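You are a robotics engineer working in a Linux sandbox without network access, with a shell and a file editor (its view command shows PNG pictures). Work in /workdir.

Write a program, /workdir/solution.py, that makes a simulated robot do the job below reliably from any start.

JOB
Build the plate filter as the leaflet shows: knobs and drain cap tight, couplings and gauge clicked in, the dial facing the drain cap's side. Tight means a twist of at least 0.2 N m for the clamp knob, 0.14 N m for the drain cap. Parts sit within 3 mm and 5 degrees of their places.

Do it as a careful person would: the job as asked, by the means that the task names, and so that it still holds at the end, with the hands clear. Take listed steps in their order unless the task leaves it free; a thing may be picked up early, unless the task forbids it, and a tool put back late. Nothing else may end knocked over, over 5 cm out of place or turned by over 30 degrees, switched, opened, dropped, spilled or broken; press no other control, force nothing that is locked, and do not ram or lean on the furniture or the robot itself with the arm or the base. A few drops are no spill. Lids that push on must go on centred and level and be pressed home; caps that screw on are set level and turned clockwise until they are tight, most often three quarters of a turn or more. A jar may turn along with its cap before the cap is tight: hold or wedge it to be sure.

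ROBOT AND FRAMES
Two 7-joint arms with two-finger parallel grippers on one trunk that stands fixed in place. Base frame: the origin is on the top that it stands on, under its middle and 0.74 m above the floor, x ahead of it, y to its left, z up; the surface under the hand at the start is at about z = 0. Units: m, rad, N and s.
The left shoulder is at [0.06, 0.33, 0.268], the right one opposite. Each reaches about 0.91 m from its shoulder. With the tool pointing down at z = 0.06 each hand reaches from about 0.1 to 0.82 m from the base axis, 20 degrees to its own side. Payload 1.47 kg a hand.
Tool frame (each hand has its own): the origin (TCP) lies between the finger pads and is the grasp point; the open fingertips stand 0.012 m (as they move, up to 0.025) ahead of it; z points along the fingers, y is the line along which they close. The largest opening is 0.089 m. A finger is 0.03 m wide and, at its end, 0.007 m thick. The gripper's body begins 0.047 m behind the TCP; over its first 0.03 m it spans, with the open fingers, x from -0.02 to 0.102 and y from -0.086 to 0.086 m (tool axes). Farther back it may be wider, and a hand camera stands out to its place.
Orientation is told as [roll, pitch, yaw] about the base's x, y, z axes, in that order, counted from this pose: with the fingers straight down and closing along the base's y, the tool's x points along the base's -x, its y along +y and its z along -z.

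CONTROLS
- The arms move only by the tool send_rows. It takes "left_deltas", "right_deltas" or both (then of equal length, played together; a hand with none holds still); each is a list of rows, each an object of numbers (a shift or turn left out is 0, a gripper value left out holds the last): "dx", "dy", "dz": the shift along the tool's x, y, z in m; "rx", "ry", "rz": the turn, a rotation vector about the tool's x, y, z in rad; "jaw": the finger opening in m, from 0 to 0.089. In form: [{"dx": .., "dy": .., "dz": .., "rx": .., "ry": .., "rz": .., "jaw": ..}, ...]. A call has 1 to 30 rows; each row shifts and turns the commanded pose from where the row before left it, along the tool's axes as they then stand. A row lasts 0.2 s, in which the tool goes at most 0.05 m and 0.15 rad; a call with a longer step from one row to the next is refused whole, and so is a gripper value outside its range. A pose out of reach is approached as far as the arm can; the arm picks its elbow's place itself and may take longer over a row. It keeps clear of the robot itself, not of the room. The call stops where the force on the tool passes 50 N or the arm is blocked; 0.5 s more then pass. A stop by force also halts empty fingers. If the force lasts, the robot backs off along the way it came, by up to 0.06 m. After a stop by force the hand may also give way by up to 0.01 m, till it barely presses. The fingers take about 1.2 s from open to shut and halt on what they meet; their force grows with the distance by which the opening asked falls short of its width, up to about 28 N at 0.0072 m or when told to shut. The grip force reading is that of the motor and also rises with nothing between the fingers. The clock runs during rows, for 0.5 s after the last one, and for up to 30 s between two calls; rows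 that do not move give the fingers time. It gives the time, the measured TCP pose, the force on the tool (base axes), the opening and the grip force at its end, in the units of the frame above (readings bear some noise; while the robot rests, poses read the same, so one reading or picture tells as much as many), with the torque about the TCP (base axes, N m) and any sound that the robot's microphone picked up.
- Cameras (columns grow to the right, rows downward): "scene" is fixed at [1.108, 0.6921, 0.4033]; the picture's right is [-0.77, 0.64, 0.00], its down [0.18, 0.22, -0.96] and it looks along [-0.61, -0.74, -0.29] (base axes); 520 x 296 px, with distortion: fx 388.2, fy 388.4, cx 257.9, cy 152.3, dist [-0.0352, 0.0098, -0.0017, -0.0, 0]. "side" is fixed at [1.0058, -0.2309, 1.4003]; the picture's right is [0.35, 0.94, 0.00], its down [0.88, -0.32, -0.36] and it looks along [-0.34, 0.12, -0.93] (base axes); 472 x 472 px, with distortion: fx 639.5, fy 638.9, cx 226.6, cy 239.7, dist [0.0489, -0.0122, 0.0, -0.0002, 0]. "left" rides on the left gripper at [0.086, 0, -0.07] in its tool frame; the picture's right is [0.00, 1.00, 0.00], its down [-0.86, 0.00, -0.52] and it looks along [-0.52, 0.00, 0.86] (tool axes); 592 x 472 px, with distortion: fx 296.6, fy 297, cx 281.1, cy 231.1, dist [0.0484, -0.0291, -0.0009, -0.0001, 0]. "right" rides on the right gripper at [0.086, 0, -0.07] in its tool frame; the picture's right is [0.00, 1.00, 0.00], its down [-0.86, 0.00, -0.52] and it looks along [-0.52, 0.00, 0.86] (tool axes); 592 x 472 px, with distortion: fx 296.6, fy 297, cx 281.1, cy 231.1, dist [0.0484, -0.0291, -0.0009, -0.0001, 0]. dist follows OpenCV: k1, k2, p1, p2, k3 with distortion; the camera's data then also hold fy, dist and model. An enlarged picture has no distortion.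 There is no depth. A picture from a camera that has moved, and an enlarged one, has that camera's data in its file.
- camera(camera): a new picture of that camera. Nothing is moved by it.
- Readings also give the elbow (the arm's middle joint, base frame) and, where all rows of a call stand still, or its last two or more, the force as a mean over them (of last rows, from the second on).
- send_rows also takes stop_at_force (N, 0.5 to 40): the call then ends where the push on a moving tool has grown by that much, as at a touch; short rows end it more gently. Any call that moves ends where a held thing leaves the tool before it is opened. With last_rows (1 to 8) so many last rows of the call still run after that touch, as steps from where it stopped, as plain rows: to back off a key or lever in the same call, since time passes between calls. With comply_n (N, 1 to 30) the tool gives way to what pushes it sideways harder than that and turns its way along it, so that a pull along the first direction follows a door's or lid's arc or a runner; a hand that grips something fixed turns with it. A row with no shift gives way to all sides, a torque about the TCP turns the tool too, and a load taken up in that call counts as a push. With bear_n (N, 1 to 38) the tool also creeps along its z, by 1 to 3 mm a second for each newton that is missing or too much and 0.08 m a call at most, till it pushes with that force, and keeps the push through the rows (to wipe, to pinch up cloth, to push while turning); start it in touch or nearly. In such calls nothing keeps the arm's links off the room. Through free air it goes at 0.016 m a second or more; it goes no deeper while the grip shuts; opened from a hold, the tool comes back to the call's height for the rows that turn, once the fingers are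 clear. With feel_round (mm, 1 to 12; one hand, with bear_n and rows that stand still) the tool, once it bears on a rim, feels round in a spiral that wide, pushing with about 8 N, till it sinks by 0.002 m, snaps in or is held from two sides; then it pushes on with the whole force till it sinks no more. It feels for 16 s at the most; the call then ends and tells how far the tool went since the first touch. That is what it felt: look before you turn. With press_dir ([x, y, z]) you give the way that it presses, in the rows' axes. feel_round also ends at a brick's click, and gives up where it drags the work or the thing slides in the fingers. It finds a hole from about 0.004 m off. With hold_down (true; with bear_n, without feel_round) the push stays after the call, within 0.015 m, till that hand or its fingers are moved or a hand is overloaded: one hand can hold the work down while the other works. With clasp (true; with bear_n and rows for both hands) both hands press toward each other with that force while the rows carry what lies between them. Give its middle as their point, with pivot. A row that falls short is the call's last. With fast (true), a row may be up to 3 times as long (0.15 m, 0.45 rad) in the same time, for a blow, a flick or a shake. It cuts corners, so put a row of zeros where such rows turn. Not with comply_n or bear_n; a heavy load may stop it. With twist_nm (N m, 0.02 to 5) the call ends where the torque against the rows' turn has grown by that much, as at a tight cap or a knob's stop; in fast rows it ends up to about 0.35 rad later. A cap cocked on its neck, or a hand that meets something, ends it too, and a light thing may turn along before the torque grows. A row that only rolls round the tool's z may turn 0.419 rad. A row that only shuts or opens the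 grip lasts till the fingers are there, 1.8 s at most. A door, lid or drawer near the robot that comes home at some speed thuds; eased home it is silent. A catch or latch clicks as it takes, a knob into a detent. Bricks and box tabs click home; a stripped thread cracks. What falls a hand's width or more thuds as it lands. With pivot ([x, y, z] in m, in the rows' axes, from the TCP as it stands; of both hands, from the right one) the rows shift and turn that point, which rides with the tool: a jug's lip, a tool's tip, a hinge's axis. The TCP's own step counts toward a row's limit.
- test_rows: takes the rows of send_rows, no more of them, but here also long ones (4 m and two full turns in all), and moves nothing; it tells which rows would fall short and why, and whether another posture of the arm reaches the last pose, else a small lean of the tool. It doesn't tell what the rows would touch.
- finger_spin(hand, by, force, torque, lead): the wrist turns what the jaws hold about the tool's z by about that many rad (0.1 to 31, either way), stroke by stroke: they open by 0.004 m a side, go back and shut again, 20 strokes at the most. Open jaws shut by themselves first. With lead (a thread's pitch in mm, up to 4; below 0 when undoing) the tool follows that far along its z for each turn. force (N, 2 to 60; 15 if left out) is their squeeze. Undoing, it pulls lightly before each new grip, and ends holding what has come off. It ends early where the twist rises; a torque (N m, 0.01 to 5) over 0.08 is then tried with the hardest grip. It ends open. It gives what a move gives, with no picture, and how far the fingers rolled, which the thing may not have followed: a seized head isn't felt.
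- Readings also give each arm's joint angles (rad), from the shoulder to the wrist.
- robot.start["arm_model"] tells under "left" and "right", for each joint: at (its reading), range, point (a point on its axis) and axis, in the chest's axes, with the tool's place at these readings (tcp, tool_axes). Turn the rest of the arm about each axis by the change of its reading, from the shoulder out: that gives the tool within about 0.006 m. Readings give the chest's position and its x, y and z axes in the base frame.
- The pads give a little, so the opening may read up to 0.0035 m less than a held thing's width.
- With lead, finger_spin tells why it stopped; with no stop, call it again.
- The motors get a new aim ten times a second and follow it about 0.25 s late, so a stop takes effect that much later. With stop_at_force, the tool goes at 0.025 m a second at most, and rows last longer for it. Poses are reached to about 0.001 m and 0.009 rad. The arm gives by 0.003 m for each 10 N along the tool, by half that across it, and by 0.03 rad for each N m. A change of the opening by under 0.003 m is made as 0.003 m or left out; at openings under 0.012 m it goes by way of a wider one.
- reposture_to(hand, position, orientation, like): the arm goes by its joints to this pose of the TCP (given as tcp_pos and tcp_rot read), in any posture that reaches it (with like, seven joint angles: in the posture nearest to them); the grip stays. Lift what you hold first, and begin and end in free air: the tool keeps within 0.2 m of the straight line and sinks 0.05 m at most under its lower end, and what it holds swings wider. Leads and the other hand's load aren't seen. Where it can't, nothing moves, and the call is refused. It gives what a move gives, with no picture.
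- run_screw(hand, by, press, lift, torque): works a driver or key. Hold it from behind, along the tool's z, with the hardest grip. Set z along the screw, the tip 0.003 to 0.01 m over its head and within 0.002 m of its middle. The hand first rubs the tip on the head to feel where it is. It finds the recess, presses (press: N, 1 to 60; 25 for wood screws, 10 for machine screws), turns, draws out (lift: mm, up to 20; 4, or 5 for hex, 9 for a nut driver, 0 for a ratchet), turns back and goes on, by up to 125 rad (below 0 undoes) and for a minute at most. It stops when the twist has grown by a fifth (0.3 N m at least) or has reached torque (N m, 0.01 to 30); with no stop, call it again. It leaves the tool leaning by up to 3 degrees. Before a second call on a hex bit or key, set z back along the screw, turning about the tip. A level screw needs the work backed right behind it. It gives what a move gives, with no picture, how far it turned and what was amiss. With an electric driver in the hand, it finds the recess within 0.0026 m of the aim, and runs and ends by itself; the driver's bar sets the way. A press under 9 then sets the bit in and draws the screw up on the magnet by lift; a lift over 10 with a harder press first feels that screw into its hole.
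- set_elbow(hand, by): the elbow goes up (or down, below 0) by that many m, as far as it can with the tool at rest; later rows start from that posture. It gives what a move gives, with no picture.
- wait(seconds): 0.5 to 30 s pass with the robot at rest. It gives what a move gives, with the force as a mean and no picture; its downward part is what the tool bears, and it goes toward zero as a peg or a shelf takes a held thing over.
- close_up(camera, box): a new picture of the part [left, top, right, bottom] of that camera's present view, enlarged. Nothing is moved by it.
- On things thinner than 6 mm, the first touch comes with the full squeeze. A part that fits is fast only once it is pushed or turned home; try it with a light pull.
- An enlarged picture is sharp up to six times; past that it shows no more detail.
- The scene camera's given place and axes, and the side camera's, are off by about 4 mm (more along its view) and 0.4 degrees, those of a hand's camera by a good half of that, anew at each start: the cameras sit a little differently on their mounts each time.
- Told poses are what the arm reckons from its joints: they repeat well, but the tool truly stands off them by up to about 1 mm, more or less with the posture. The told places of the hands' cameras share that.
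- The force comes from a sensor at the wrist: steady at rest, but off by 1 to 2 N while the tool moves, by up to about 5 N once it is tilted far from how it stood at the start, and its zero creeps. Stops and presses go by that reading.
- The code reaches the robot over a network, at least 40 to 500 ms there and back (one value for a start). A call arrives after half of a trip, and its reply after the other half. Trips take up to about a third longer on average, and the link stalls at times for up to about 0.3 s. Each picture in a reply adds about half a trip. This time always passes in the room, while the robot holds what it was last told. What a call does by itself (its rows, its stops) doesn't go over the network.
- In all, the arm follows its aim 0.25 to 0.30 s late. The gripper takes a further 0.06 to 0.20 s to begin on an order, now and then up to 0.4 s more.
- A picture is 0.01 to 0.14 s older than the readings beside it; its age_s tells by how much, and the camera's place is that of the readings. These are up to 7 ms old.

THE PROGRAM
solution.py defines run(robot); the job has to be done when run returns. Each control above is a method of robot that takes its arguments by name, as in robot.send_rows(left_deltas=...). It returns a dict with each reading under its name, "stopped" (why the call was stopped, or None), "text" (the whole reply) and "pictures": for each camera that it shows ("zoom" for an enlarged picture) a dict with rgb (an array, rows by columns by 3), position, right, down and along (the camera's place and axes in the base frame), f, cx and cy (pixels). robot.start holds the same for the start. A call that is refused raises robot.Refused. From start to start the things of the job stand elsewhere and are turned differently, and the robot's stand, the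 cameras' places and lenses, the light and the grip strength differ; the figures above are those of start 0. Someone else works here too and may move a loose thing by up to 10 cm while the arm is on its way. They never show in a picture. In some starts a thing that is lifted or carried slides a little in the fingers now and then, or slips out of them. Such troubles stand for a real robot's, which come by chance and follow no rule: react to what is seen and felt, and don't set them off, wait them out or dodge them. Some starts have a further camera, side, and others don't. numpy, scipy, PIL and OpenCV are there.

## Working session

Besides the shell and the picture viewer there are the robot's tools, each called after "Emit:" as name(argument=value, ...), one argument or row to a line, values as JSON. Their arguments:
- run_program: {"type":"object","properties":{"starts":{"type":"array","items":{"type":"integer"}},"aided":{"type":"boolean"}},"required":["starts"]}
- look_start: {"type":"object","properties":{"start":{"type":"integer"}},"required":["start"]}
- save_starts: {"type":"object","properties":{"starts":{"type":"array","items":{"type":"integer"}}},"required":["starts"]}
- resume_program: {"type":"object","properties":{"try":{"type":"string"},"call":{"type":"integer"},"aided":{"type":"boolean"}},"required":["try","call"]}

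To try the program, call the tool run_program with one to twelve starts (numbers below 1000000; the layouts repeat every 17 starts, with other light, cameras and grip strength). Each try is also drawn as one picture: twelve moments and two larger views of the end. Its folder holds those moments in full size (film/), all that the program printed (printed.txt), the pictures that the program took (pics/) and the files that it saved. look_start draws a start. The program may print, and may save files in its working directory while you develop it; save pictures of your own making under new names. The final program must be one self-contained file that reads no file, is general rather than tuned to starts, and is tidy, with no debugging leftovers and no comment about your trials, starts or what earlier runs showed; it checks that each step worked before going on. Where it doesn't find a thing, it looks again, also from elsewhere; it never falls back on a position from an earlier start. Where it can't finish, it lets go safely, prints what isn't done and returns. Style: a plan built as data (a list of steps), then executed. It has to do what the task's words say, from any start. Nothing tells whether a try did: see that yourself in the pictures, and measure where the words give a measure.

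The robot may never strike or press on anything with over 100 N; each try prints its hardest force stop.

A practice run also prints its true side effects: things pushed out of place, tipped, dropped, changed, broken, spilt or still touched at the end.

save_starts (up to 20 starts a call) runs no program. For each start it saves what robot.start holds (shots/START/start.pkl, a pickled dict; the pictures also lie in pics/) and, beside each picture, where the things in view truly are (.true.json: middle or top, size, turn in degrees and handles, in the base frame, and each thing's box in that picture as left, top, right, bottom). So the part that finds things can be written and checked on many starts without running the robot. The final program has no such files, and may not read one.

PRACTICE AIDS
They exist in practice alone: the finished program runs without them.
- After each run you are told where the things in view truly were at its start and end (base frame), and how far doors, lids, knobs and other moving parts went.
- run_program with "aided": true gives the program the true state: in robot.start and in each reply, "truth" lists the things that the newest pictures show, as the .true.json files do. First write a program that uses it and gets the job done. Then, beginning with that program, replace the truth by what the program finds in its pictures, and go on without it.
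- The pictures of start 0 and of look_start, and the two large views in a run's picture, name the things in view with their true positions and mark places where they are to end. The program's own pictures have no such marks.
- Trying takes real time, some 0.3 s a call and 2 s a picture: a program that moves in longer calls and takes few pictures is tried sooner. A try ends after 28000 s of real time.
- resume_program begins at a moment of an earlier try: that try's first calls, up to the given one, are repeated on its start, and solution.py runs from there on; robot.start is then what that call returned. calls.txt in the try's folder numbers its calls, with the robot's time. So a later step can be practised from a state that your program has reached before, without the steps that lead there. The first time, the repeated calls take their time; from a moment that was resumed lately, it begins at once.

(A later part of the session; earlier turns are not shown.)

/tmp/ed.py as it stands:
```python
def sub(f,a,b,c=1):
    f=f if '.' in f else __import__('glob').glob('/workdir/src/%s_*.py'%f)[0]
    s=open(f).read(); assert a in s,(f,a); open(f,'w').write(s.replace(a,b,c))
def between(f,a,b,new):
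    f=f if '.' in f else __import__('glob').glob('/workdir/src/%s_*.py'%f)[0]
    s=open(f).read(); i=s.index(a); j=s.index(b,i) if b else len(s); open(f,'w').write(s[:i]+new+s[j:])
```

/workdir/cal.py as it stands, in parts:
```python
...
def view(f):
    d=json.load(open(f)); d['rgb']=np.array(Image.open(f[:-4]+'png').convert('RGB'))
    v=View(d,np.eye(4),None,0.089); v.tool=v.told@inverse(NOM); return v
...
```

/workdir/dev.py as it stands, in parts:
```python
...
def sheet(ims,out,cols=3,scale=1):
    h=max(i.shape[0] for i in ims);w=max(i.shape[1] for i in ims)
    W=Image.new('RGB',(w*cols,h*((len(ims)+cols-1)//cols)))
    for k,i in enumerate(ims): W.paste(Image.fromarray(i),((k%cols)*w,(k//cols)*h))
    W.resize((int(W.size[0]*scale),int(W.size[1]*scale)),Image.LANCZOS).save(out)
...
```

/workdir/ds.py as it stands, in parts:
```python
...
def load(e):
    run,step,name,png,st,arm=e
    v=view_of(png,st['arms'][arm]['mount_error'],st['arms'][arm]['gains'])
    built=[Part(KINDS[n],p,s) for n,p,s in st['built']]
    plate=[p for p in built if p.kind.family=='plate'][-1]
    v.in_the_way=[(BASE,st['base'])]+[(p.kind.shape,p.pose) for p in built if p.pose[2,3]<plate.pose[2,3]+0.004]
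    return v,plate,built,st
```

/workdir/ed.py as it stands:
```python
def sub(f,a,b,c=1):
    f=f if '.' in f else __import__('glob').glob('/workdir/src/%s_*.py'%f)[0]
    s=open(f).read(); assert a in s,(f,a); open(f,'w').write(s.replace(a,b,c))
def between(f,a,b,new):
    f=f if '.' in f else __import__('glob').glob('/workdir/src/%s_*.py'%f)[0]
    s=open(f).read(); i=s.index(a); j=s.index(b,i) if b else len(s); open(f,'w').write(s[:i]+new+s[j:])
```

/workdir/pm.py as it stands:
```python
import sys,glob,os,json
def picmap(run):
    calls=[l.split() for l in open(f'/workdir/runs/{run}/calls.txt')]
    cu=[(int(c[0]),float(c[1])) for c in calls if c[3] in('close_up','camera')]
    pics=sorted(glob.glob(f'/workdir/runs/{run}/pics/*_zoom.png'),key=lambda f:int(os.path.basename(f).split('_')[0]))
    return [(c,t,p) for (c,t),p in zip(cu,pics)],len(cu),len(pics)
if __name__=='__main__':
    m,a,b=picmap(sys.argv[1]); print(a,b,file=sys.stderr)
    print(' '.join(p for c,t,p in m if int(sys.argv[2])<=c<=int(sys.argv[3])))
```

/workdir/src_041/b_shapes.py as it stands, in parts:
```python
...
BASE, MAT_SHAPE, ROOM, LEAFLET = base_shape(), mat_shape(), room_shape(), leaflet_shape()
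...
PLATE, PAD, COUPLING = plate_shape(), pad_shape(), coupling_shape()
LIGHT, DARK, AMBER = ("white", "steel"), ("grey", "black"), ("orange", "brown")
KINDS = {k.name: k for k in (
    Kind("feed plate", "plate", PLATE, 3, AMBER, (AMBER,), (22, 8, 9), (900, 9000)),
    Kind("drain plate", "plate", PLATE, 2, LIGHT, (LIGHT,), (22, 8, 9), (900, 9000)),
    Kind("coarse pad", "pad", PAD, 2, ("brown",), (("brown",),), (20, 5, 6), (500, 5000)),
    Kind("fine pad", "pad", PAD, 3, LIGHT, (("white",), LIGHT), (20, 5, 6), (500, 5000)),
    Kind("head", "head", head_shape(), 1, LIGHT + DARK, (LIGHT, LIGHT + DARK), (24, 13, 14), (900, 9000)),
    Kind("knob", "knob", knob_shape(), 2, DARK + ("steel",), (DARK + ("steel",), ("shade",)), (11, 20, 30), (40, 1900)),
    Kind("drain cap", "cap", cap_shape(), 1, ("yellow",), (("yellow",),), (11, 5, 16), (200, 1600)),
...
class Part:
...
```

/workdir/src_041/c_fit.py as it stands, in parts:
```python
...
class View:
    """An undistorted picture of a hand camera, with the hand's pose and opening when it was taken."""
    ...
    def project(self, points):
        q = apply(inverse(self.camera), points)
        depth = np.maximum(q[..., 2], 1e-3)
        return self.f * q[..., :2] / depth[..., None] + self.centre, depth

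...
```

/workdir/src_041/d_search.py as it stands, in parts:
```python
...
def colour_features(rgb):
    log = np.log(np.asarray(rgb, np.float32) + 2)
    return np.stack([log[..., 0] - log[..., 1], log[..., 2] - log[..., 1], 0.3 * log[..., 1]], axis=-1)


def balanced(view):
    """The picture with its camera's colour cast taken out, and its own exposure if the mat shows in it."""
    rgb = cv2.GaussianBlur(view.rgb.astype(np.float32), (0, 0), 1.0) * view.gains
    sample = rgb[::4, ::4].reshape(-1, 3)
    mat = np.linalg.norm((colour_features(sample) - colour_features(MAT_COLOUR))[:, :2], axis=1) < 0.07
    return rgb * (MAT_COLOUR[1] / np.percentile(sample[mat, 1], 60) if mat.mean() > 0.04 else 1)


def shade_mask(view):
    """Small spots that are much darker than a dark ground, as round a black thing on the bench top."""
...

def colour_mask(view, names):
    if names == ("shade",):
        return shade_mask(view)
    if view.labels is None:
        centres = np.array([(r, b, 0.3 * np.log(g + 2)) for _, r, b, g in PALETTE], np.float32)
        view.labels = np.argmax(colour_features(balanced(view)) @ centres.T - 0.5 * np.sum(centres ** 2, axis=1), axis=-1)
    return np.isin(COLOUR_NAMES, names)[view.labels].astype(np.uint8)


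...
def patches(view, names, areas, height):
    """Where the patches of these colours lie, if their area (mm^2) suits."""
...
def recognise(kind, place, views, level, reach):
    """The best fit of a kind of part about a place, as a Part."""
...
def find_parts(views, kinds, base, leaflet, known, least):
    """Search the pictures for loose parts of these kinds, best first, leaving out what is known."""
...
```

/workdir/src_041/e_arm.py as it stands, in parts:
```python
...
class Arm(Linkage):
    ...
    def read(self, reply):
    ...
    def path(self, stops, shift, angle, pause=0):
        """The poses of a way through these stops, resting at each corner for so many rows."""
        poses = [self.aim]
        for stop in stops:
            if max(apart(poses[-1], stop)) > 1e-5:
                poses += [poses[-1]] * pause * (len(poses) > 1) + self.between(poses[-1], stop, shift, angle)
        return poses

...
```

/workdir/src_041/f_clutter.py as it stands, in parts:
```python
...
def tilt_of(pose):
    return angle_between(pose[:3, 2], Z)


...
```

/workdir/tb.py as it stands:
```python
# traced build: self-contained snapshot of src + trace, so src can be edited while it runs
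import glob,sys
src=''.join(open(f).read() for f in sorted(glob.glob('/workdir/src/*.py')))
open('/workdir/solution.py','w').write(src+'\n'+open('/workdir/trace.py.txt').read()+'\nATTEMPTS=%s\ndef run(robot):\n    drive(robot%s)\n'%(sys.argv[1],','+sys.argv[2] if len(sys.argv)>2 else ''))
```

```bash
cd /workdir; cut -c1-210 runs/042_start1004/dbg.txt | grep -v "settled\|REPOST" | head -90
```

```text
 482     0  555 === STEP 8 layer 4: fine pad in its plate
 485   642  562  send9 {'stop_at_force': 3.5} l(499.4 -29.6 112.8|y-0.000 l-0.000,-0.000) r-0.45 q3 -0.6 g55 F[0.2 0.4 0.4] T0.0 w0.0 
 487   644  565 BARE True seat z 87.7
 503   657  582 stock cpu0.5 MISSING ['fine pad'] fine pad 0.85 (644.9 120.4 15.1|t1.1 y2.6); feed plate 0.76 (434.0 -364.8 14.8|t1.8 y-0.2); head 0.73 (427.6 -237.3 14.4|t11.6 y61.4); gauge 0.73 (408.6 277.4 1
 503   657  582 ROUTE fine pad (644.9 120.4 15.1|t1.1 y2.6) pick l(644.5 120.4 38.7|y-1.264 l0.002,-0.019) c0.11 r0.8 o61 put l(499.7 -29.8 115.1|y-1.308 l-0.000,-0.000) c0.39 r0.6 o53 g0.00 cpu0.1
 515   673  596 examine fine pad 0.58 (644.8 120.1 16.1|t0.8 y1.6) d [-0.  -0.3  1. ] nv 2
 515   673  596 examine fine pad 0.86 (644.8 120.1 16.1|t0.6 y5.5) d [-0.  -0.  -0.1] nv 2
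 515   673  596 polished fine pad 0.86 (644.8 120.1 16.1|t0.6 y5.5) cpu0.1
 515   673  596 ROUTE fine pad (644.8 120.1 16.0|t0.0 y5.5) pick l(644.8 120.1 39.6|y0.000 l0.000,0.000) c0.11 r-0.4 o61 put l(499.7 -29.8 115.1|y-1.308 l-0.000,-0.000) c0.39 r0.5 o53 g0.00 cpu0.1
 518   679  601 send9 {'stop_at_force': 4.5} l(645.3 120.3 39.6|y-0.002 l0.000,0.002) r-0.28 q3 -0.1 g27 F[0.4 0.3 0.4] T-0.01 w60.7 
 519   681  604 send1  l(645.3 120.3 39.9|y-0.002 l0.000,0.002) r-0.28 q3 -0.1 g27 F[0.3 0.4 0.6] T-0.01 w46.1 
 524   688  616 check_load 0.73 (500.2 -29.0 109.5|t0.5 y-75.0) d [-0.2 -0.1 -0.1] rot [ 0.6  0.  -0. ]
 525   688  617 check_base 0.81 (500.1 -29.9 7.3|t0.0 y-0.0) d [ 0.4 -0.1 -0.7] rot [ 0.  0. -0.]
 535   699  633 send8 {'stop_at_force': 3.5} l(500.8 -30.5 113.8|y-1.307 l-0.005,-0.007) r0.58 q3 0.1 g48 F[0.2 0.2 1.2] T0.0 w46.1 ['stopped in row 8 (left hand): FORCE']
 539   706  643  send9 {'stop_at_force': 3.5} l(500.4 -29.1 117.4|y-1.308 l-0.003,0.006) r0.58 q3 0.1 g47 F[-0.1  0.1  1.2] T-0.01 w0.0 ['stopped in row 9 (left hand): FORCE']
 541   708  649 BARE False seat z 87.7
 544   711  653 sight fine pad 0.85 (500.8 -30.4 90.1|t0.2 y-76.8) d [-0.2 -0.1 -0.1] nv 1
 544   711  653 === STEP 9 layer 5: feed plate on the rods
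 544   711  653 ROUTE feed plate (434.0 -364.8 14.8|t1.8 y-0.2) pick r(434.7 -365.1 37.8|y1.568 l0.012,0.029) c0.90 r-1.5 o63 put r(500.1 -29.9 116.8|y1.571 l-0.000,-0.000) c0.09 r-0.9 o63 g0.00 cpu0.0
 554   723  664 examine feed plate 0.73 (434.8 -364.7 15.2|t0.6 y0.1) d [0.7 0.2 0.4] nv 2
 554   723  664 examine feed plate 0.73 (434.8 -364.7 15.2|t0.6 y0.1) d [-0. -0. -0.] nv 2
 554   723  664 polished feed plate 0.73 (434.8 -364.7 15.2|t0.6 y0.1) cpu0.1
 554   723  664 ROUTE feed plate (434.8 -364.7 15.2|t0.0 y0.1) pick r(434.8 -364.7 38.2|y1.573 l-0.000,-0.000) c1.25 r-1.6 o63 put r(500.1 -29.9 116.8|y1.571 l-0.000,-0.000) c0.09 r-0.9 o63 g0.00 cpu0.0
 556   727  668 send9 {'stop_at_force': 4.5} r(434.9 -364.5 37.6|y1.570 l0.000,0.004) r-1.70 q3 -0.3 g45 F[ 0.5 -0.3 -0.3] T0.01 w62.9 
 557   729  672 send1  r(434.6 -364.5 37.9|y1.575 l-0.000,0.004) r-1.70 q3 -0.3 g45 F[ 0.5 -0.2 -0.1] T0.02 w55.9 
 562   736  684 check_load 0.77 (499.7 -29.7 141.9|t0.3 y-0.3) d [0.2 0.2 0.6] rot [ 0.1  0.  -0.4]
 563   736  685 check_base 0.83 (499.9 -29.3 7.5|t0.0 y-0.1) d [-0.2  0.6 -0.5] rot [-0.   0.  -0.1]
 573   748  706 send16 {'stop_at_force': 3.5} r(499.4 -29.9 116.2|y1.583 l0.002,0.000) r-0.97 q3 0.1 g66 F[0.7 0.  0.4] T0.02 w55.9 ['stopped in row 16 (right hand): FORCE']
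 578   753  713 sight feed plate 0.81 (499.5 -29.6 94.3|t0.6 y0.2) d [-0.   0.4  0.7] nv 1
 578   753  713 === STEP 10 layer 5: fine pad in its plate
 578   753  713 BARE False seat z 101.7
 586   762  723 sight fine pad 0.00 (499.4 -29.1 100.4|t3.1 y0.3) d [-0.3  0.3 -1.3] nv 2
 628   800  765 stock cpu1.0 MISSING ['fine pad'] head 0.73 (427.6 -237.3 14.4|t11.6 y61.4); gauge 0.73 (408.6 277.4 17.7|t89.7 y44.5); drain cap 0.66 (574.3 305.7 10.7|t10.4 y5.2); knob 0.64 (626.7 28.4 7.7|t0
 670   840  809 stock cpu1.3 MISSING [] head 0.73 (427.6 -237.3 14.4|t11.6 y61.4); gauge 0.73 (408.6 277.4 17.7|t89.7 y44.5); drain cap 0.66 (574.3 305.7 10.7|t10.4 y5.2); knob 0.64 (626.7 28.4 7.7|t0.6 y-3.6);
 670   840  809 ROUTE fine pad (515.9 51.0 28.4|t2.1 y-2.1) pick l(515.9 51.8 52.0|y-2.111 l-0.037,-0.000) c1.37 r1.5 o53 put l(499.9 -29.3 129.1|y-1.572 l-0.000,-0.000) c0.41 r0.8 o53 g0.00 cpu0.2
 685   861  829 examine fine pad 0.85 (516.3 51.2 28.5|t0.4 y-1.3) d [0.4 0.1 0.1] nv 2
 685   861  829 examine fine pad 0.85 (516.3 51.2 28.5|t0.5 y2.5) d [ 0.  -0.1  0.2] nv 2
 685   861  829 polished fine pad 0.85 (516.3 51.2 28.5|t0.5 y2.5) cpu0.1
 685   861  829 ROUTE fine pad (516.3 51.2 28.2|t0.0 y2.5) pick l(516.9 51.8 57.1|y0.785 l-0.346,0.346) c0.43 r-0.9 o61 put l(500.1 -28.4 134.4|y1.307 l-0.472,0.127) c0.24 r-1.5 o53 g2.25 cpu0.3
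 690   873  840 send9 {'stop_at_force': 4.5} l(517.0 52.0 56.8|y0.788 l-0.347,0.342) r-0.78 q3 -0.2 g40 F[ 0.6  0.5 -0.3] T-0.02 w60.7 
 691   875  846 send1  l(517.6 52.0 58.4|y0.788 l-0.347,0.342) r-0.78 q3 -0.2 g40 F[0.7 0.  2.1] T-0.02 w44.9 
 696   881  856 check_load 0.73 (499.0 -29.9 122.7|t1.1 y29.8) d [-0.1  0.3  0.6] rot [-0.8  0.5 -0. ]
 697   881  857 check_base 0.80 (499.7 -29.1 7.4|t0.0 y-0.2) d [-0.2  0.2 -0.6] rot [ 0.   0.  -0.1]
 704   889  869 send8 {'stop_at_force': 3.5} l(500.0 -27.9 131.8|y1.312 l-0.456,0.114) r-1.38 q3 -0.2 g58 F[-0.3  0.5  2.3] T-0.03 w44.9 
 706   892  873 BARE False seat z 101.7
 709   894  876 sight fine pad 0.91 (500.0 -28.9 101.9|t0.1 y30.1) d [0.2 0.1 0. ] nv 1
 709   894  876 === STEP 11 head on the stack
 709   894  876 ROUTE head (427.6 -237.3 14.4|t11.6 y61.4) pick l(427.5 -231.4 42.9|y-0.508 l-0.203,-0.002) c0.79 r-0.4 o71 put l(499.7 -29.1 136.8|y-1.573 l-0.000,-0.000) c0.10 r1.0 o63 g1.40 cpu0.0
 717   904  886 examine head 0.76 (428.0 -236.3 14.2|t11.0 y61.7) d [ 0.5  0.8 -0.1] nv 2
 717   904  886 examine head 0.76 (428.0 -236.3 14.2|t11.0 y61.7) d [0. 0. 0.] nv 2
 717   904  886 polished head 0.76 (428.0 -236.3 14.2|t11.0 y61.7) cpu0.2
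 717   904  886 ROUTE head (428.0 -236.3 14.2|t11.0 y61.7) pick l(428.0 -230.8 42.8|y-0.503 l-0.192,-0.002) c0.64 r-0.4 o71 put l(499.7 -29.1 136.8|y-1.573 l-0.000,-0.000) c0.10 r0.8 o63 g1.40 cpu0.0
 720   910  892 send9 {'stop_at_force': 4.5} l(426.9 -231.9 42.5|y-0.501 l-0.190,-0.002) r-0.40 q3 0.1 g34 F[-0.1  0.7 -0.3] T0.01 w70.3 
 721   912  899 send1  l(427.6 -230.9 42.5|y-0.501 l-0.191,-0.005) r-0.40 q3 0.1 g34 F[ 1.8  2.7 -0.2] T0.01 w55.9 
 726   919  910 check_load 0.78 (498.6 -29.5 140.6|t0.3 y-0.2) d [ 0.2 -0.1 -0.2] rot [ 0.1  0.1 -0. ]
 727   919  911 check_base 0.85 (500.0 -29.9 7.5|t0.0 y0.0) d [ 0.3 -0.8 -0.5] rot [0.  0.  0.2]
 737   931  929 send12 {'stop_at_force': 3.5} l(499.7 -30.6 139.0|y-1.570 l-0.002,-0.010) r0.82 q3 0.2 g48 F[-0.3  0.4 -1.7] T0.13 w55.9 ['stopped in row 12 (left hand): FORCE']
 739   933  938 send2 {'stop_at_force': 3.5} l(499.9 -29.9 139.3|y-1.562 l-0.010,-0.002) r0.83 q3 0.2 g47 F[ 0.1 -0.6 -4.3] T0.05 w55.9 ['stopped in row 2 (left hand): FORCE']
 741   935  947 send2 {'stop_at_force': 3.5} l(499.8 -30.1 139.1|y-1.564 l0.000,-0.007) r0.82 q3 0.2 g48 F[ 0.2  0.1 -2.5] T0.04 w55.9 ['stopped in row 2 (left hand): FORCE']
 743   938  957 send2 {'stop_at_force': 3.5} l(499.8 -29.9 139.1|y-1.564 l-0.009,-0.005) r0.83 q3 0.2 g48 F[ 1.1 -1.  -4.3] T0.31 w55.9 ['stopped in row 2 (left hand): FORCE']
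 745   940  968 send2 {'stop_at_force': 3.5} l(500.0 -30.5 139.2|y-1.571 l-0.003,-0.001) r0.83 q3 0.2 g47 F[-0.9  0.6 -4. ] T0.3 w55.9 ['stopped in row 2 (left hand): FORCE']
 747   942  977 send2 {'stop_at_force': 3.5} l(500.0 -30.5 139.4|y-1.571 l-0.003,-0.000) r0.83 q3 0.2 g47 F[-0.4 -0.6 -5.8] T0.28 w55.9 ['stopped in row 2 (left hand): FORCE']
 749   945  986 send2 {'stop_at_force': 3.5} l(500.1 -30.6 139.5|y-1.571 l-0.002,0.002) r0.83 q3 0.2 g47 F[-2.7  3.4 -4.8] T0.28 w55.9 ['stopped in row 2 (left hand): FORCE']
 752   948  997 send2 {'stop_at_force': 3.5} l(500.0 -30.6 139.6|y-1.571 l-0.002,-0.002) r0.83 q3 0.2 g47 F[-3.   3.3 -4.2] T0.28 w55.9 ['stopped in row 2 (left hand): FORCE']
 755   952 1007 send2 {'stop_at_force': 3.5} l(499.8 -31.2 139.1|y-1.568 l-0.007,-0.009) r0.82 q3 0.2 g47 F[ 0.3  1.2 -3. ] T0.26 w55.9 ['stopped in row 2 (left hand): FORCE']
 758   956 1020 send2 {'stop_at_force': 3.5} l(500.0 -30.2 139.5|y-1.569 l-0.007,-0.004) r0.83 q3 0.2 g47 F[ 3.3 -1.6 -5.8] T0.26 w55.9 ['stopped in row 2 (left hand): FORCE']
 760   958 1028 send2 {'stop_at_force': 3.5} l(499.8 -30.8 139.4|y-1.568 l-0.000,-0.000) r0.82 q3 0.2 g47 F[ 1.7  0.8 -4.3] T0.08 w55.9 ['stopped in row 2 (left hand): FORCE']
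 763   962 1041 send2 {'stop_at_force': 3.5} l(500.1 -30.3 139.3|y-1.568 l-0.001,0.002) r0.83 q3 0.2 g47 F[-0.7  0.4 -2.7] T0.04 w55.9 ['stopped in row 2 (left hand): FORCE']
 765   964 1049 send2 {'stop_at_force': 3.5} l(499.8 -31.1 139.1|y-1.568 l-0.007,-0.005) r0.82 q3 0.2 g47 F[ 0.1  1.  -2.8] T0.03 w55.9 ['stopped in row 2 (left hand): FORCE']
 768   967 1055 check_load 0.77 (499.6 -30.6 137.1|t1.1 y-0.9) d [-0.1  0.8 -3.1] rot [ 1.2  0.2 -0.8]
 769   967 1056 check_base 0.84 (499.8 -29.9 7.3|t0.0 y-0.0) d [-0.2  0.1 -0.7] rot [ 0.   0.  -0.1]
 779   978 1073 send12 {'stop_at_force': 3.5} l(499.5 -30.7 139.3|y-1.550 l-0.021,-0.005) r0.82 q3 0.2 g47 F[ 0.1  1.1 -2.6] T0.01 w55.9 
 784   983 1081 sight head 0.77 (499.7 -29.2 106.8|t0.5 y0.4) d [-0.2  1.1 -0.4] nv 1
 784   983 1081 === DONE
```

```bash
cd /workdir && cat > t9.py <<'E'
exec(open('/workdir/ds.py').read())
def views_of(f):
    vs,base,leaflet=pickle.load(open(f,'rb')); out=[]
    for d in vs:
        v=View.__new__(View); vars(v).update(d); v.tones=cv2.GaussianBlur(np.sqrt(v.rgb.astype(np.float32)+4),(0,0),0.9); out.append(v)
    return out,base,leaflet
if __name__=='__main__':
    V,base,leaflet=views_of('runs/042_start1004/stock0503.pkl'); ims=[]
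    for v in V:
        px=v.project(np.array([0.516,0.051,0.034]))[0]
        if (px>20).all() and px[0]<570 and px[1]<450 and len(ims)<12:
            m=colour_mask(v,('white',))*255; m2=colour_mask(v,LIGHT)*128
            slope=np.sqrt(sum(cv2.Sobel(v.tones,cv2.CV_32F,*d,scale=1/8)**2 for d in((1,0),(0,1))).sum(2))
            m3=(colour_mask(v,LIGHT)&(slope<0.3))*255
            ims+=[v.rgb,np.dstack([np.maximum(m,m2)]*3),np.dstack([m3]*3).astype(np.uint8)]
            print(colour_features(balanced(v)[int(px[1]),int(px[0])]))
    sheet(ims,'v/b.png',3,0.7)
E
python t9.py
```

```text
[ 0.069 -0.124  1.617]
[ 0.071 -0.124  1.632]
[ 0.072 -0.126  1.631]
[ 0.012 -0.12   1.632]
```

View /workdir/v/b.png

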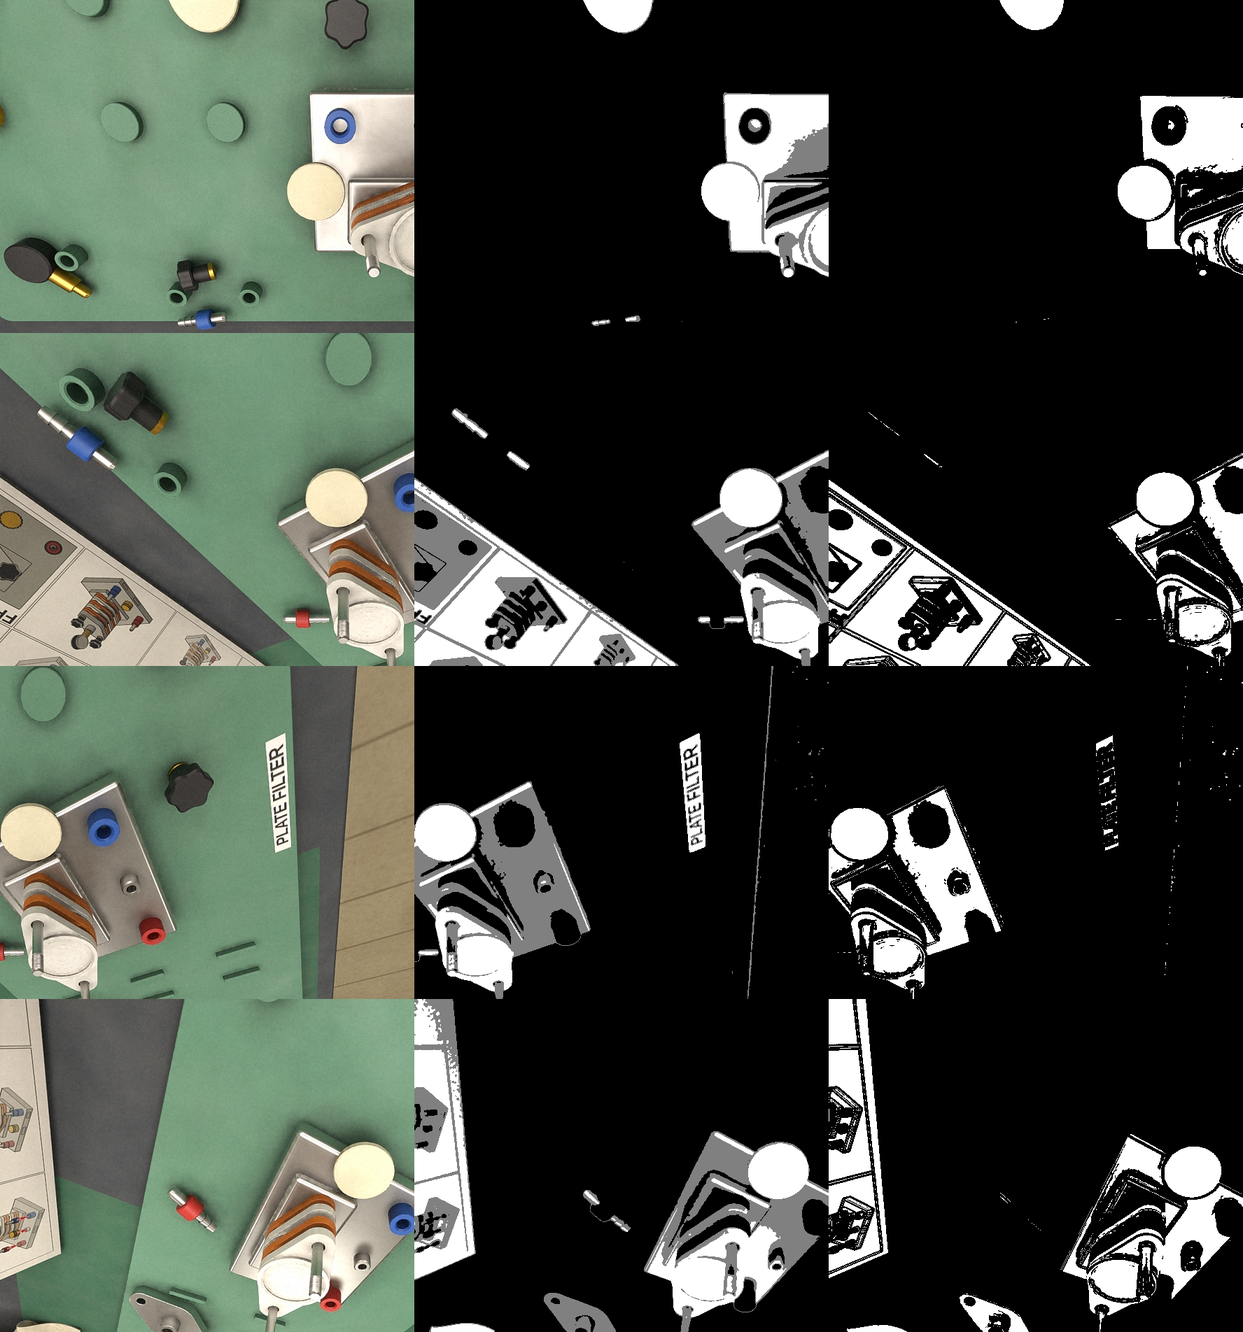

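```bash
cd /workdir && python - <<'E'
from ed import *
sub('d','''def colour_mask(view, names):
    if names == ("shade",):
        return shade_mask(view)
''','''def plain_mask(view):
    """Light stretches cut apart along all edges: that parts a light thing from the shiny base that it lies on."""
    steepness = sum(cv2.Sobel(view.tones, cv2.CV_32F, *d, scale=1 / 8) ** 2 for d in ((1, 0), (0, 1))).sum(axis=2)
    return cv2.erode(colour_mask(view, LIGHT) & (steepness < 0.1), np.ones((3, 3)))


def colour_mask(view, names):
    if names in (SHADE, PLAIN):
        return shade_mask(view) if names == SHADE else plain_mask(view)
''')
sub('b','''LIGHT, DARK, AMBER = ("white", "steel"), ("grey", "black"), ("orange", "brown")
''','''LIGHT, DARK, AMBER = ("white", "steel"), ("grey", "black"), ("orange", "brown")
SHADE, PLAIN = ("shade",), ("plain",)
''')
sub('b','PLATE, 2, LIGHT, (LIGHT,),','PLATE, 2, LIGHT, (LIGHT, PLAIN),')
sub('b','(("white",), LIGHT), (20','(("white",), LIGHT, PLAIN), (20')
sub('b','(LIGHT, LIGHT + DARK), (24','(LIGHT, LIGHT + DARK, PLAIN), (24')
sub('b','(DARK + ("steel",), ("shade",))','(DARK + ("steel",), SHADE)')
E
cat > t10.py <<'E'
__name__='x'
exec(open('/workdir/t9.py').read())
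from multiprocessing import Pool
def fp(T): return '(%.0f %.0f %.0f|t%.0f)'%(*(T[:3,3]*1000),np.degrees(tilt_of(T)))
CUES={k:k.cues for k in KINDS.values()}
def one(f):
    V,base,leaflet=views_of(f); out=[]
    n=int(f[-8:-4]); built=[]; loose=[]
    sts=[pickle.load(open(s,'rb')) for s in sorted(glob.glob(os.path.dirname(f)+'/step*.pkl'))]
    st=[s for s in sts if s['calls']<n][-1]
    built=[Part(KINDS[a],p,s) for a,p,s in st['built']]
    for v in V: v.in_the_way=[(BASE,base)]+[(p.kind.shape,p.pose) for p in built]
    for new in(0,1):
        for k,c in CUES.items(): k.cues=tuple(x for x in c if new or x!=PLAIN)
        t=time.process_time(); ps=find_parts(V,list(KINDS.values()),base,leaflet,built,0.3)
        out.append((time.process_time()-t,[(p.kind.name,p.score,p.middle,p.pose) for p in ps]))
    d=lambda A,B:['%s %.2f %s'%(a[0],a[1],fp(a[3])) for a in A if not any(b[0]==a[0] and np.linalg.norm(a[2]-b[2])<0.004 for b in B)]
    return '%s n%d cpu %.0f>%.0f lost %s new %s'%(f[5:],len(out[1][1]),out[0][0],out[1][0],d(out[0][1],out[1][1]),d(out[1][1],out[0][1]))
import multiprocessing as mp
fs=sorted(glob.glob('runs/042*/stock*.pkl')+glob.glob('runs/040*/stock*.pkl')+glob.glob('runs/037*/stock*.pkl'))
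i,n=int(sys.argv[1]),int(sys.argv[2])
for f in fs[i::n]: print(one(f),flush=True)
E
nproc; for i in 0 1 2 3; do OMP_NUM_THREADS=1 OPENBLAS_NUM_THREADS=1 timeout 560 python t10.py $i 4 > v/t10_$i.txt 2>&1 & done; wait; cat v/t10_*.txt | sort | cut -c1-260
```

```text
2
037_start18/stock0116.pkl n22 cpu 21>26 lost [] new []
037_start19/stock0125.pkl n21 cpu 21>25 lost [] new []
037_start19/stock1101.pkl n2 cpu 7>6 lost [] new []
037_start20/stock0130.pkl n21 cpu 20>29 lost [] new []
037_start20/stock1103.pkl n1 cpu 7>6 lost [] new []
037_start20/stock1147.pkl n1 cpu 6>6 lost [] new []
037_start23/stock0114.pkl n20 cpu 17>21 lost [] new []
037_start24/stock0110.pkl n19 cpu 20>23 lost [] new []
037_start26/stock0116.pkl n25 cpu 20>24 lost [] new []
037_start27/stock0110.pkl n25 cpu 21>24 lost [] new ['fine pad 0.32 (269 -454 7|t5)']
037_start28/stock0112.pkl n20 cpu 21>25 lost [] new []
037_start29/stock0128.pkl n22 cpu 20>28 lost [] new []
037_start29/stock1212.pkl n3 cpu 7>7 lost [] new []
037_start30/stock0115.pkl n24 cpu 20>26 lost [] new []
037_start30/stock0954.pkl n4 cpu 12>18 lost [] new []
037_start31/stock0113.pkl n21 cpu 23>28 lost [] new []
037_start31/stock0152.pkl n23 cpu 24>26 lost [] new ['fine pad 0.35 (324 -253 14|t3)']
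037_start33/stock0126.pkl n20 cpu 21>29 lost [] new []
037_start33/stock0164.pkl n20 cpu 23>27 lost [] new []
037_start33/stock0651.pkl n8 cpu 8>9 lost [] new ['fine pad 0.31 (307 -39 14|t4)', 'fine pad 0.31 (306 -325 -3|t7)']
037_start33/stock1185.pkl n3 cpu 8>8 lost [] new []
037_start33/stock1317.pkl n4 cpu 16>20 lost [] new []
040_start102/stock0115.pkl n21 cpu 19>23 lost [] new []
040_start102/stock1002.pkl n1 cpu 17>20 lost [] new []
040_start104/stock0109.pkl n25 cpu 22>26 lost [] new ['fine pad 0.37 (250 87 16|t10)']
040_start104/stock0828.pkl n6 cpu 9>9 lost [] new []
040_start105/stock0127.pkl n21 cpu 21>31 lost [] new []
040_start106/stock1018.pkl n4 cpu 10>11 lost [] new []
040_start110/stock0586.pkl n2 cpu 5>6 lost [] new []
```

```bash
cd /workdir && sed -i "s#^fs=.*#fs=sorted(glob.glob('runs/042*/stock*.pkl'))#" t10.py && OMP_NUM_THREADS=1 timeout 500 python t10.py 0 1 | cut -c1-260; python tb.py 6 'range(0,4)'
```

```text
042_start1004/stock0503.pkl n11 cpu 12>16 lost [] new ['fine pad 0.85 (516 51 28|t0)']
042_start1004/stock0628.pkl n15 cpu 19>25 lost [] new []
042_start1004/stock0670.pkl n14 cpu 19>20 lost [] new []
```

Emit:
run_program(
  starts=[1009],
  aided=true,
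)

```text
start 1009: the program ran to its end; ended at 372 s after 294 calls; force stops 0; side effects: none; picture: runs/043_start1009/film.png
truly, at the start (base frame, m): feed plate middle [0.535, -0.27, 0.021], turned 90.0 degrees; coarse pad middle [0.645, 0.23, 0.019], turned 90.0 degrees; drain plate middle [0.635, -0.415, 0.021], turned 90.0 degrees; coarse pad middle [0.565, 0.07, 0.019], turned 90.0 degrees; feed plate middle [0.435, -0.415, 0.021], turned 90.0 degrees; fine pad middle [0.645, 0.07, 0.019], turned 90.0 degrees; drain plate middle [0.635, -0.27, 0.021], turned 90.0 degrees; fine pad middle [0.565, 0.15, 0.019], turned 90.0 degrees; feed plate middle [0.535, -0.415, 0.021], turned 90.0 degrees; fine pad middle [0.645, 0.15, 0.019], turned 90.0 degrees; filter head middle [0.422, -0.286, 0.03], turned -111.0 degrees; clamp knob middle [0.697, 0.045, 0.023], turned -99.0 degrees; clamp knob middle [0.432, 0.042, 0.023], turned -122.0 degrees; inlet coupling middle [0.696, 0.162, 0.018], turned -133.0 degrees; outlet coupling middle [0.476, 0.119, 0.018], turned -132.0 degrees; drain cap middle [0.47, 0.209, 0.017], turned 86.0 degrees
truly, at the end (base frame, m): feed plate middle [0.5, -0.081, 0.044], turned 90.0 degrees; coarse pad middle [0.645, 0.23, 0.019], turned 90.0 degrees; drain plate middle [0.635, -0.415, 0.021], turned 90.0 degrees; coarse pad middle [0.5, -0.082, 0.049], turned 77.0 degrees; feed plate middle [0.435, -0.415, 0.021], turned 90.0 degrees; fine pad middle [0.645, 0.07, 0.019], turned 90.0 degrees; drain plate middle [0.5, -0.08, 0.058], turned 90.0 degrees; fine pad middle [0.565, 0.15, 0.019], turned 90.0 degrees; feed plate middle [0.535, -0.415, 0.021], turned 90.0 degrees; fine pad middle [0.645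, 0.15, 0.019], turned 90.0 degrees; filter head middle [0.422, -0.286, 0.03], turned -111.0 degrees; clamp knob middle [0.697, 0.045, 0.023], turned -99.0 degrees; clamp knob middle [0.432, 0.042, 0.023], turned -122.0 degrees; inlet coupling middle [0.696, 0.162, 0.018], turned -133.0 degrees; outlet coupling middle [0.476, 0.12, 0.018], turned -132.0 degrees; drain cap middle [0.47, 0.209, 0.017], turned 86.0 degrees
DONE
```

```bash
cd /workdir && cut -c1-200 runs/043_start1009/dbg.txt | grep -v "REPOST\|ROUTE\|stock" | awk '/STEP 1 /,0' | head -70; cat > t11.py <<'E'
__name__='x'
exec(open('/workdir/t9.py').read())
def fp(T): return '(%.0f %.0f %.0f|t%.0f)'%(*(T[:3,3]*1000),np.degrees(tilt_of(T)))
st=pickle.load(open('runs/042_start1004/step10.pkl','rb')); built=[Part(KINDS[a],p,s) for a,p,s in st['built']]
for n in(628,670):
    V,base,leaflet=views_of('runs/042_start1004/stock%04d.pkl'%n)
    for v in V: v.in_the_way=[(BASE,base)]+[(p.kind.shape,p.pose) for p in built]
    print(n,[(round(p.score,2),fp(p.pose)) for p in find_parts(V,[KINDS['fine pad']],base,leaflet,built,0.2)])
    print([np.round(p*1000) for v in V for p in patches(v,PLAIN,(500,5000),0.041) if np.linalg.norm(p[:2]-(0.516,0.051))<0.03])
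    p=recognise(KINDS['fine pad'],np.array([0.516,0.051,0.041]),V,0.029,0.012); print(p.score,fp(p.pose))
E
python t11.py
```

```text
 111   119  141 === STEP 1 layer 1: feed plate on the rods
 119   157  170 examine feed plate 0.61 (536.1 -269.7 16.6|t1.5 y-0.2) d [-0.1 -1.6  0.9] nv 2
 119   157  170 examine feed plate 0.61 (536.1 -269.7 16.6|t1.5 y-0.2) d [-0.  -0.1  0. ] nv 2
 119   157  170 polished feed plate 0.61 (536.1 -269.7 16.6|t1.5 y-0.2) cpu0.2
 122   162  174 send9 {'stop_at_force': 4.5} r(535.8 -269.7 39.4|y1.573 l-0.001,-0.002) r-1.64 q3 -0.4 g46 F[-0.1  0.   0.1] T0.0 w70.8 
 123   164  178 send1  r(536.0 -269.6 39.5|y1.573 l-0.001,-0.004) r-1.64 q3 -0.4 g46 F[0.2 0.  0. ] T0.0 w56.0 
 128   170  188 check_load 0.78 (500.8 -80.7 140.7|t0.6 y0.4) d [ 0.8 -1.1 -0.7] rot [0.3 0.1 0.3]
 129   170  189 check_base 0.78 (500.7 -79.9 7.4|t0.0 y-0.1) d [-0.5 -0.9 -0.6] rot [ 0.   0.  -0.2]
 135   174  196 settled [-0.03 -0.16 -0.08] 0.0024 q3 -0.37
 136   181  208 send30 {'stop_at_force': 3.5} r(500.0 -79.2 73.9|y1.570 l-0.007,-0.005) r-1.16 q3 -0.3 g48 F[ 0.3  0.1 -0.5] T0.0 w56.0 
 137   183  213 send5 {'stop_at_force': 3.5} r(500.1 -79.5 62.6|y1.568 l-0.005,-0.005) r-1.16 q3 -0.3 g48 F[-0.1  0.1  0.3] T0.01 w56.0 ['stopped in row 5 (right hand): FORCE']
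 139   185  219 send2 {'stop_at_force': 3.5} r(501.1 -78.7 62.7|y1.571 l-0.009,-0.007) r-1.16 q3 -0.3 g48 F[ 0.2 -0.4  0.3] T0.0 w56.0 ['stopped in row 2 (right hand): FORCE']
 141   187  225 send2 {'stop_at_force': 3.5} r(500.2 -78.8 62.6|y1.573 l-0.009,-0.007) r-1.16 q3 -0.3 g48 F[ 0.6 -0.7  0.7] T-0.01 w56.0 ['stopped in row 2 (right hand): FORCE']
 143   190  231 send2 {'stop_at_force': 3.5} r(500.2 -78.7 62.6|y1.571 l-0.005,-0.003) r-1.16 q3 -0.3 g48 F[ 0.7 -1.1  0.4] T-0.03 w56.0 ['stopped in row 2 (right hand): FORCE']
 145   192  237 send2 {'stop_at_force': 3.5} r(501.2 -79.2 62.4|y1.571 l-0.003,-0.003) r-1.17 q3 -0.3 g48 F[0.3 0.  0. ] T0.0 w56.0 ['stopped in row 2 (right hand): FORCE']
 147   194  244 send2 {'stop_at_force': 3.5} r(500.9 -78.4 62.7|y1.571 l-0.010,-0.009) r-1.16 q3 -0.3 g48 F[ 0.2 -0.3 -0.2] T0.0 w56.0 ['stopped in row 2 (right hand): FORCE']
 149   196  249 send2 {'stop_at_force': 3.5} r(500.5 -78.9 62.7|y1.571 l-0.010,-0.009) r-1.15 q3 -0.3 g48 F[-0.3 -0.3  0. ] T0.02 w56.0 ['stopped in row 2 (right hand): FORCE']
 151   198  255 send2 {'stop_at_force': 3.5} r(501.4 -79.1 62.6|y1.568 l-0.005,0.000) r-1.16 q3 -0.3 g48 F[-0.6 -0.1 -0.5] T0.04 w56.0 ['stopped in row 2 (right hand): FORCE']
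 153   201  262 send2 {'stop_at_force': 3.5} r(500.2 -78.7 62.6|y1.566 l-0.010,-0.007) r-1.15 q3 -0.3 g48 F[ 0.4 -0.4  0.3] T0.01 w56.0 ['stopped in row 2 (right hand): FORCE']
 155   203  269 send2 {'stop_at_force': 3.5} r(500.0 -78.8 62.5|y1.567 l-0.002,-0.007) r-1.16 q3 -0.3 g48 F[ 0.6 -1.1  0.1] T0.05 w56.0 ['stopped in row 2 (right hand): FORCE']
 157   205  275 send2 {'stop_at_force': 3.5} r(501.2 -80.0 62.5|y1.573 l-0.005,-0.003) r-1.16 q3 -0.3 g48 F[ 0.  -0.1  0.4] T0.01 w56.0 ['stopped in row 2 (right hand): FORCE']
 159   208  282 send2 {'stop_at_force': 3.5} r(501.1 -78.6 62.9|y1.569 l-0.012,-0.009) r-1.15 q3 -0.3 g48 F[-0.3 -1.   0. ] T0.0 w56.0 ['stopped in row 2 (right hand): FORCE']
 161   210  288 send2 {'stop_at_force': 3.5} r(500.5 -80.2 62.4|y1.569 l-0.005,-0.004) r-1.16 q3 -0.3 g48 F[0.2 0.7 0.1] T0.0 w56.0 ['stopped in row 2 (right hand): FORCE']
 164   214  300 check_load 0.78 (500.8 -81.6 139.8|t0.5 y-0.0) d [ 0.9  0.3 -0.5] rot [ 0.2 -0.  -0. ]
 165   214  300 check_base 0.78 (500.7 -79.9 7.3|t0.0 y-0.1) d [-0.   0.1 -0.7] rot [0. 0. 0.]
 174   222  311 settled [-0.07  0.15  0.62] 0.0028 q3 -0.30
 175   229  323 send30 {'stop_at_force': 3.5} r(499.9 -79.2 73.6|y1.569 l-0.011,-0.009) r-1.13 q3 -0.3 g48 F[ 0.3 -0.5 -0.3] T0.02 w56.0 
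 176   231  327 send5 {'stop_at_force': 3.5} r(500.0 -79.0 62.5|y1.571 l-0.012,-0.005) r-1.15 q3 -0.3 g48 F[ 0.  -0.1  0.4] T0.01 w56.0 ['stopped in row 5 (right hand): FORCE']
 178   233  333 send2 {'stop_at_force': 3.5} r(501.6 -79.2 62.5|y1.571 l-0.012,-0.005) r-1.15 q3 -0.3 g48 F[-0.2 -0.3  0.3] T-0.01 w56.0 ['stopped in row 2 (right hand): FORCE']
 180   235  340 send2 {'stop_at_force': 3.5} r(499.9 -78.4 62.7|y1.570 l-0.007,0.000) r-1.15 q3 -0.3 g48 F[ 0.  -1.4  0.5] T0.0 w56.0 ['stopped in row 2 (right hand): FORCE']
 182   237  346 send2 {'stop_at_force': 3.5} r(500.6 -78.2 62.4|y1.570 l-0.014,-0.007) r-1.14 q3 -0.3 g48 F[ 0.4 -1.4  0.2] T-0.01 w56.0 ['stopped in row 2 (right hand): FORCE']
 184   240  352 send2 {'stop_at_force': 3.5} r(501.4 -78.8 62.5|y1.570 l-0.003,-0.007) r-1.15 q3 -0.3 g48 F[-0.1  0.   0.2] T0.0 w56.0 ['stopped in row 2 (right hand): FORCE']
 186   242  358 send2 {'stop_at_force': 3.5} r(500.7 -78.3 62.5|y1.571 l-0.012,-0.005) r-1.14 q3 -0.3 g48 F[-0.6 -0.5  0.2] T-0.01 w56.0 ['stopped in row 2 (right hand): FORCE']
 188   244  364 send2 {'stop_at_force': 3.5} r(500.9 -79.7 62.4|y1.562 l-0.012,-0.006) r-1.14 q3 -0.3 g48 F[-0.2 -0.5  0.1] T0.01 w56.0 ['stopped in row 2 (right hand): FORCE']
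 190   246  370 send2 {'stop_at_force': 3.5} r(501.3 -79.3 62.4|y1.571 l-0.013,-0.005) r-1.15 q3 -0.3 g47 F[-0.2 -0.5  0. ] T-0.01 w56.0 ['stopped in row 2 (right hand): FORCE']
 192   248  376 send2 {'stop_at_force': 3.5} r(500.3 -78.5 62.6|y1.571 l-0.013,-0.005) r-1.14 q3 -0.3 g48 F[0.1 0.2 0.3] T0.02 w56.0 ['stopped in row 2 (right hand): FORCE']
 194   250  382 send2 {'stop_at_force': 3.5} r(500.2 -78.6 62.5|y1.571 l-0.005,0.000) r-1.15 q3 -0.3 g48 F[ 0.  -0.4  0.3] T0.0 w56.0 ['stopped in row 2 (right hand): FORCE']
 196   253  389 send2 {'stop_at_force': 3.5} r(501.5 -79.5 62.6|y1.571 l-0.012,-0.005) r-1.14 q3 -0.3 g48 F[-0.4  0.2  0.2] T0.02 w56.0 ['stopped in row 2 (right hand): FORCE']
 198   255  396 send2 {'stop_at_force': 3.5} r(501.2 -78.5 62.4|y1.571 l-0.012,-0.005) r-1.14 q3 -0.3 g47 F[-0.3 -0.5  0. ] T0.02 w56.0 ['stopped in row 2 (right hand): FORCE']
 200   258  401 send2 {'stop_at_force': 3.5} r(500.0 -79.7 62.2|y1.571 l-0.012,-0.005) r-1.14 q3 -0.3 g48 F[1.2 0.4 0.3] T-0.03 w56.0 ['stopped in row 2 (right hand): FORCE']
 205   263  409 sight feed plate 0.79 (500.3 -80.7 39.2|t1.0 y-0.0) d [0.2 0.3 0.5] nv 1
 205   263  409 === STEP 2 layer 1: coarse pad in its plate
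 213   272  419 examine coarse pad 0.72 (566.7 70.7 18.7|t1.2 y-1.0) d [ 1.7  0.1 -3.2] nv 2
 213   272  419 examine coarse pad 0.70 (566.7 70.7 18.7|t1.0 y-5.9) d [ 0. -0.  0.] nv 2
 213   272  419 polished coarse pad 0.72 (566.7 70.7 18.7|t1.2 y-1.0) cpu0.1
 223   286  431 send9 {'stop_at_force': 4.5} r(566.2 70.7 41.3|y-1.309 l0.004,-0.001) r1.88 q3 -0.2 g33 F[-0.1  0.2  0.2] T0.01 w60.8 
 224   288  433 send1  r(566.2 70.9 42.5|y-1.309 l0.004,-0.001) r1.88 q3 -0.2 g33 F[-0.5 -0.4  2.1] T0.0 w45.6 
 229   294  442 check_load 0.70 (500.5 -80.5 65.5|t0.3 y-15.3) d [ 0.7  0.2 -0.7] rot [ 0.4 -0.3 -0. ]
 230   294  443 check_base 0.60 (501.6 -80.1 8.1|t0.1 y0.1) d [ 0.9 -0.2  0.1] rot [-0.  -0.1  0.2]
 239   301  453 settled [1.09 0.33 0.49] 0.0065 q3 -0.29
 240   303  457 send8 {'stop_at_force': 3.5} r(502.5 -79.6 74.9|y-1.566 l-0.005,0.007) r1.98 q3 -0.3 g48 F[0.5 0.4 0.4] T0.01 w45.6 ['stopped in row 8 (right hand): FORCE']
 246   316  472  send9 {'stop_at_force': 3.5} r(501.9 -79.7 78.2|y1.315 l0.001,-0.005) r-0.82 q3 -0.1 g47 F[0.2 0.3 0.6] T0.02 w0.0 ['stopped in row 9 (right hand): FORCE']
 248   318  478 BARE False seat z 45.7
 251   320  482 sight coarse pad 0.90 (501.3 -80.6 50.3|t0.6 y-15.9) d [-0.9 -0.2  0.1] nv 1
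 259   329  491 sight coarse pad 0.65 (501.0 -81.8 46.5|t0.2 y-13.8) d [-1.2 -1.4 -3.8] nv 2
 259   329  491 === STEP 3 layer 2: drain plate on the rods
 267   338  500 examine drain plate 0.43 (636.0 -269.6 16.6|t0.4 y0.1) d [-0.1 -1.7  1.4] nv 2
 267   338  500 examine drain plate 0.43 (636.0 -269.6 16.6|t0.4 y0.1) d [-0.   0.1 -0.1] nv 2
 267   338  500 polished drain plate 0.43 (636.0 -269.6 16.6|t0.4 y0.1) cpu0.2
 270   343  505 send9 {'stop_at_force': 4.5} r(636.2 -269.4 39.7|y1.568 l0.003,0.005) r-1.51 q3 -0.1 g35 F[0.1 0.1 0.2] T0.01 w70.8 
 271   345  509 send1  r(636.1 -269.4 39.7|y1.568 l0.003,0.005) r-1.50 q3 -0.1 g35 F[0.1 0.  0.2] T0.01 w56.0 
 276   351  518 check_load 0.74 (503.2 -81.7 141.1|t0.4 y0.4) d [ 0.8 -1.6 -0. ] rot [ 0.2 -0.   0.3]
 277   351  519 check_base 0.86 (500.5 -80.8 7.5|t0.0 y0.2) d [-1.1 -0.7 -0.5] rot [0.  0.  0.1]
 286   358  530 settled [ 0.11  0.71 -0.35] 0.0062 q3 0.09
 287   364  544 send30 {'stop_at_force': 3.5} r(500.2 -78.8 95.9|y1.559 l0.003,0.004) r-1.02 q3 0.1 g48 F[ 0.9 -0.6 -0.1] T0.04 w56.0 ['stopped in row 25 (right hand): FORCE']
 289   368  554 send8 {'stop_at_force': 3.5} r(500.7 -78.6 76.3|y1.564 l0.002,0.005) r-1.02 q3 0.1 g47 F[ 0.1 -0.3  0.7] T0.0 w56.0 ['stopped in row 8 (right hand): FORCE']
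 294   372  560 sight drain plate 0.49 (500.7 -79.8 53.3|t0.8 y0.1) d [0.1 0.5 0.4] nv 1
 294   372  560 === DONE
628 [(0.28, '(287 -178 6|t8)'), (0.26, '(286 33 13|t5)'), (0.24, '(451 -249 14|t5)')]
[array([516.,  53.,  41.]), array([516.,  53.,  41.]), array([516.,  50.,  41.]), array([518.,  50.,  41.])]
0.7345386945504951 (516 51 26|t2)
670 [(0.89, '(516 51 30|t2)'), (0.28, '(286 -151 8|t2)'), (0.26, '(318 -515 8|t6)'), (0.25, '(289 -10 14|t6)'), (0.24, '(284 -178 -3|t4)'), (0.24, '(411 -229 11|t8)'), (0.23, '(288 33 15|t6)')]
[array([515.,  52.,  41.]), array([506.,  52.,  41.]), array([519.,  53.,  41.]), array([520.,  53.,  41.])]
0.8885327194517395 (516 51 29|t2)
```

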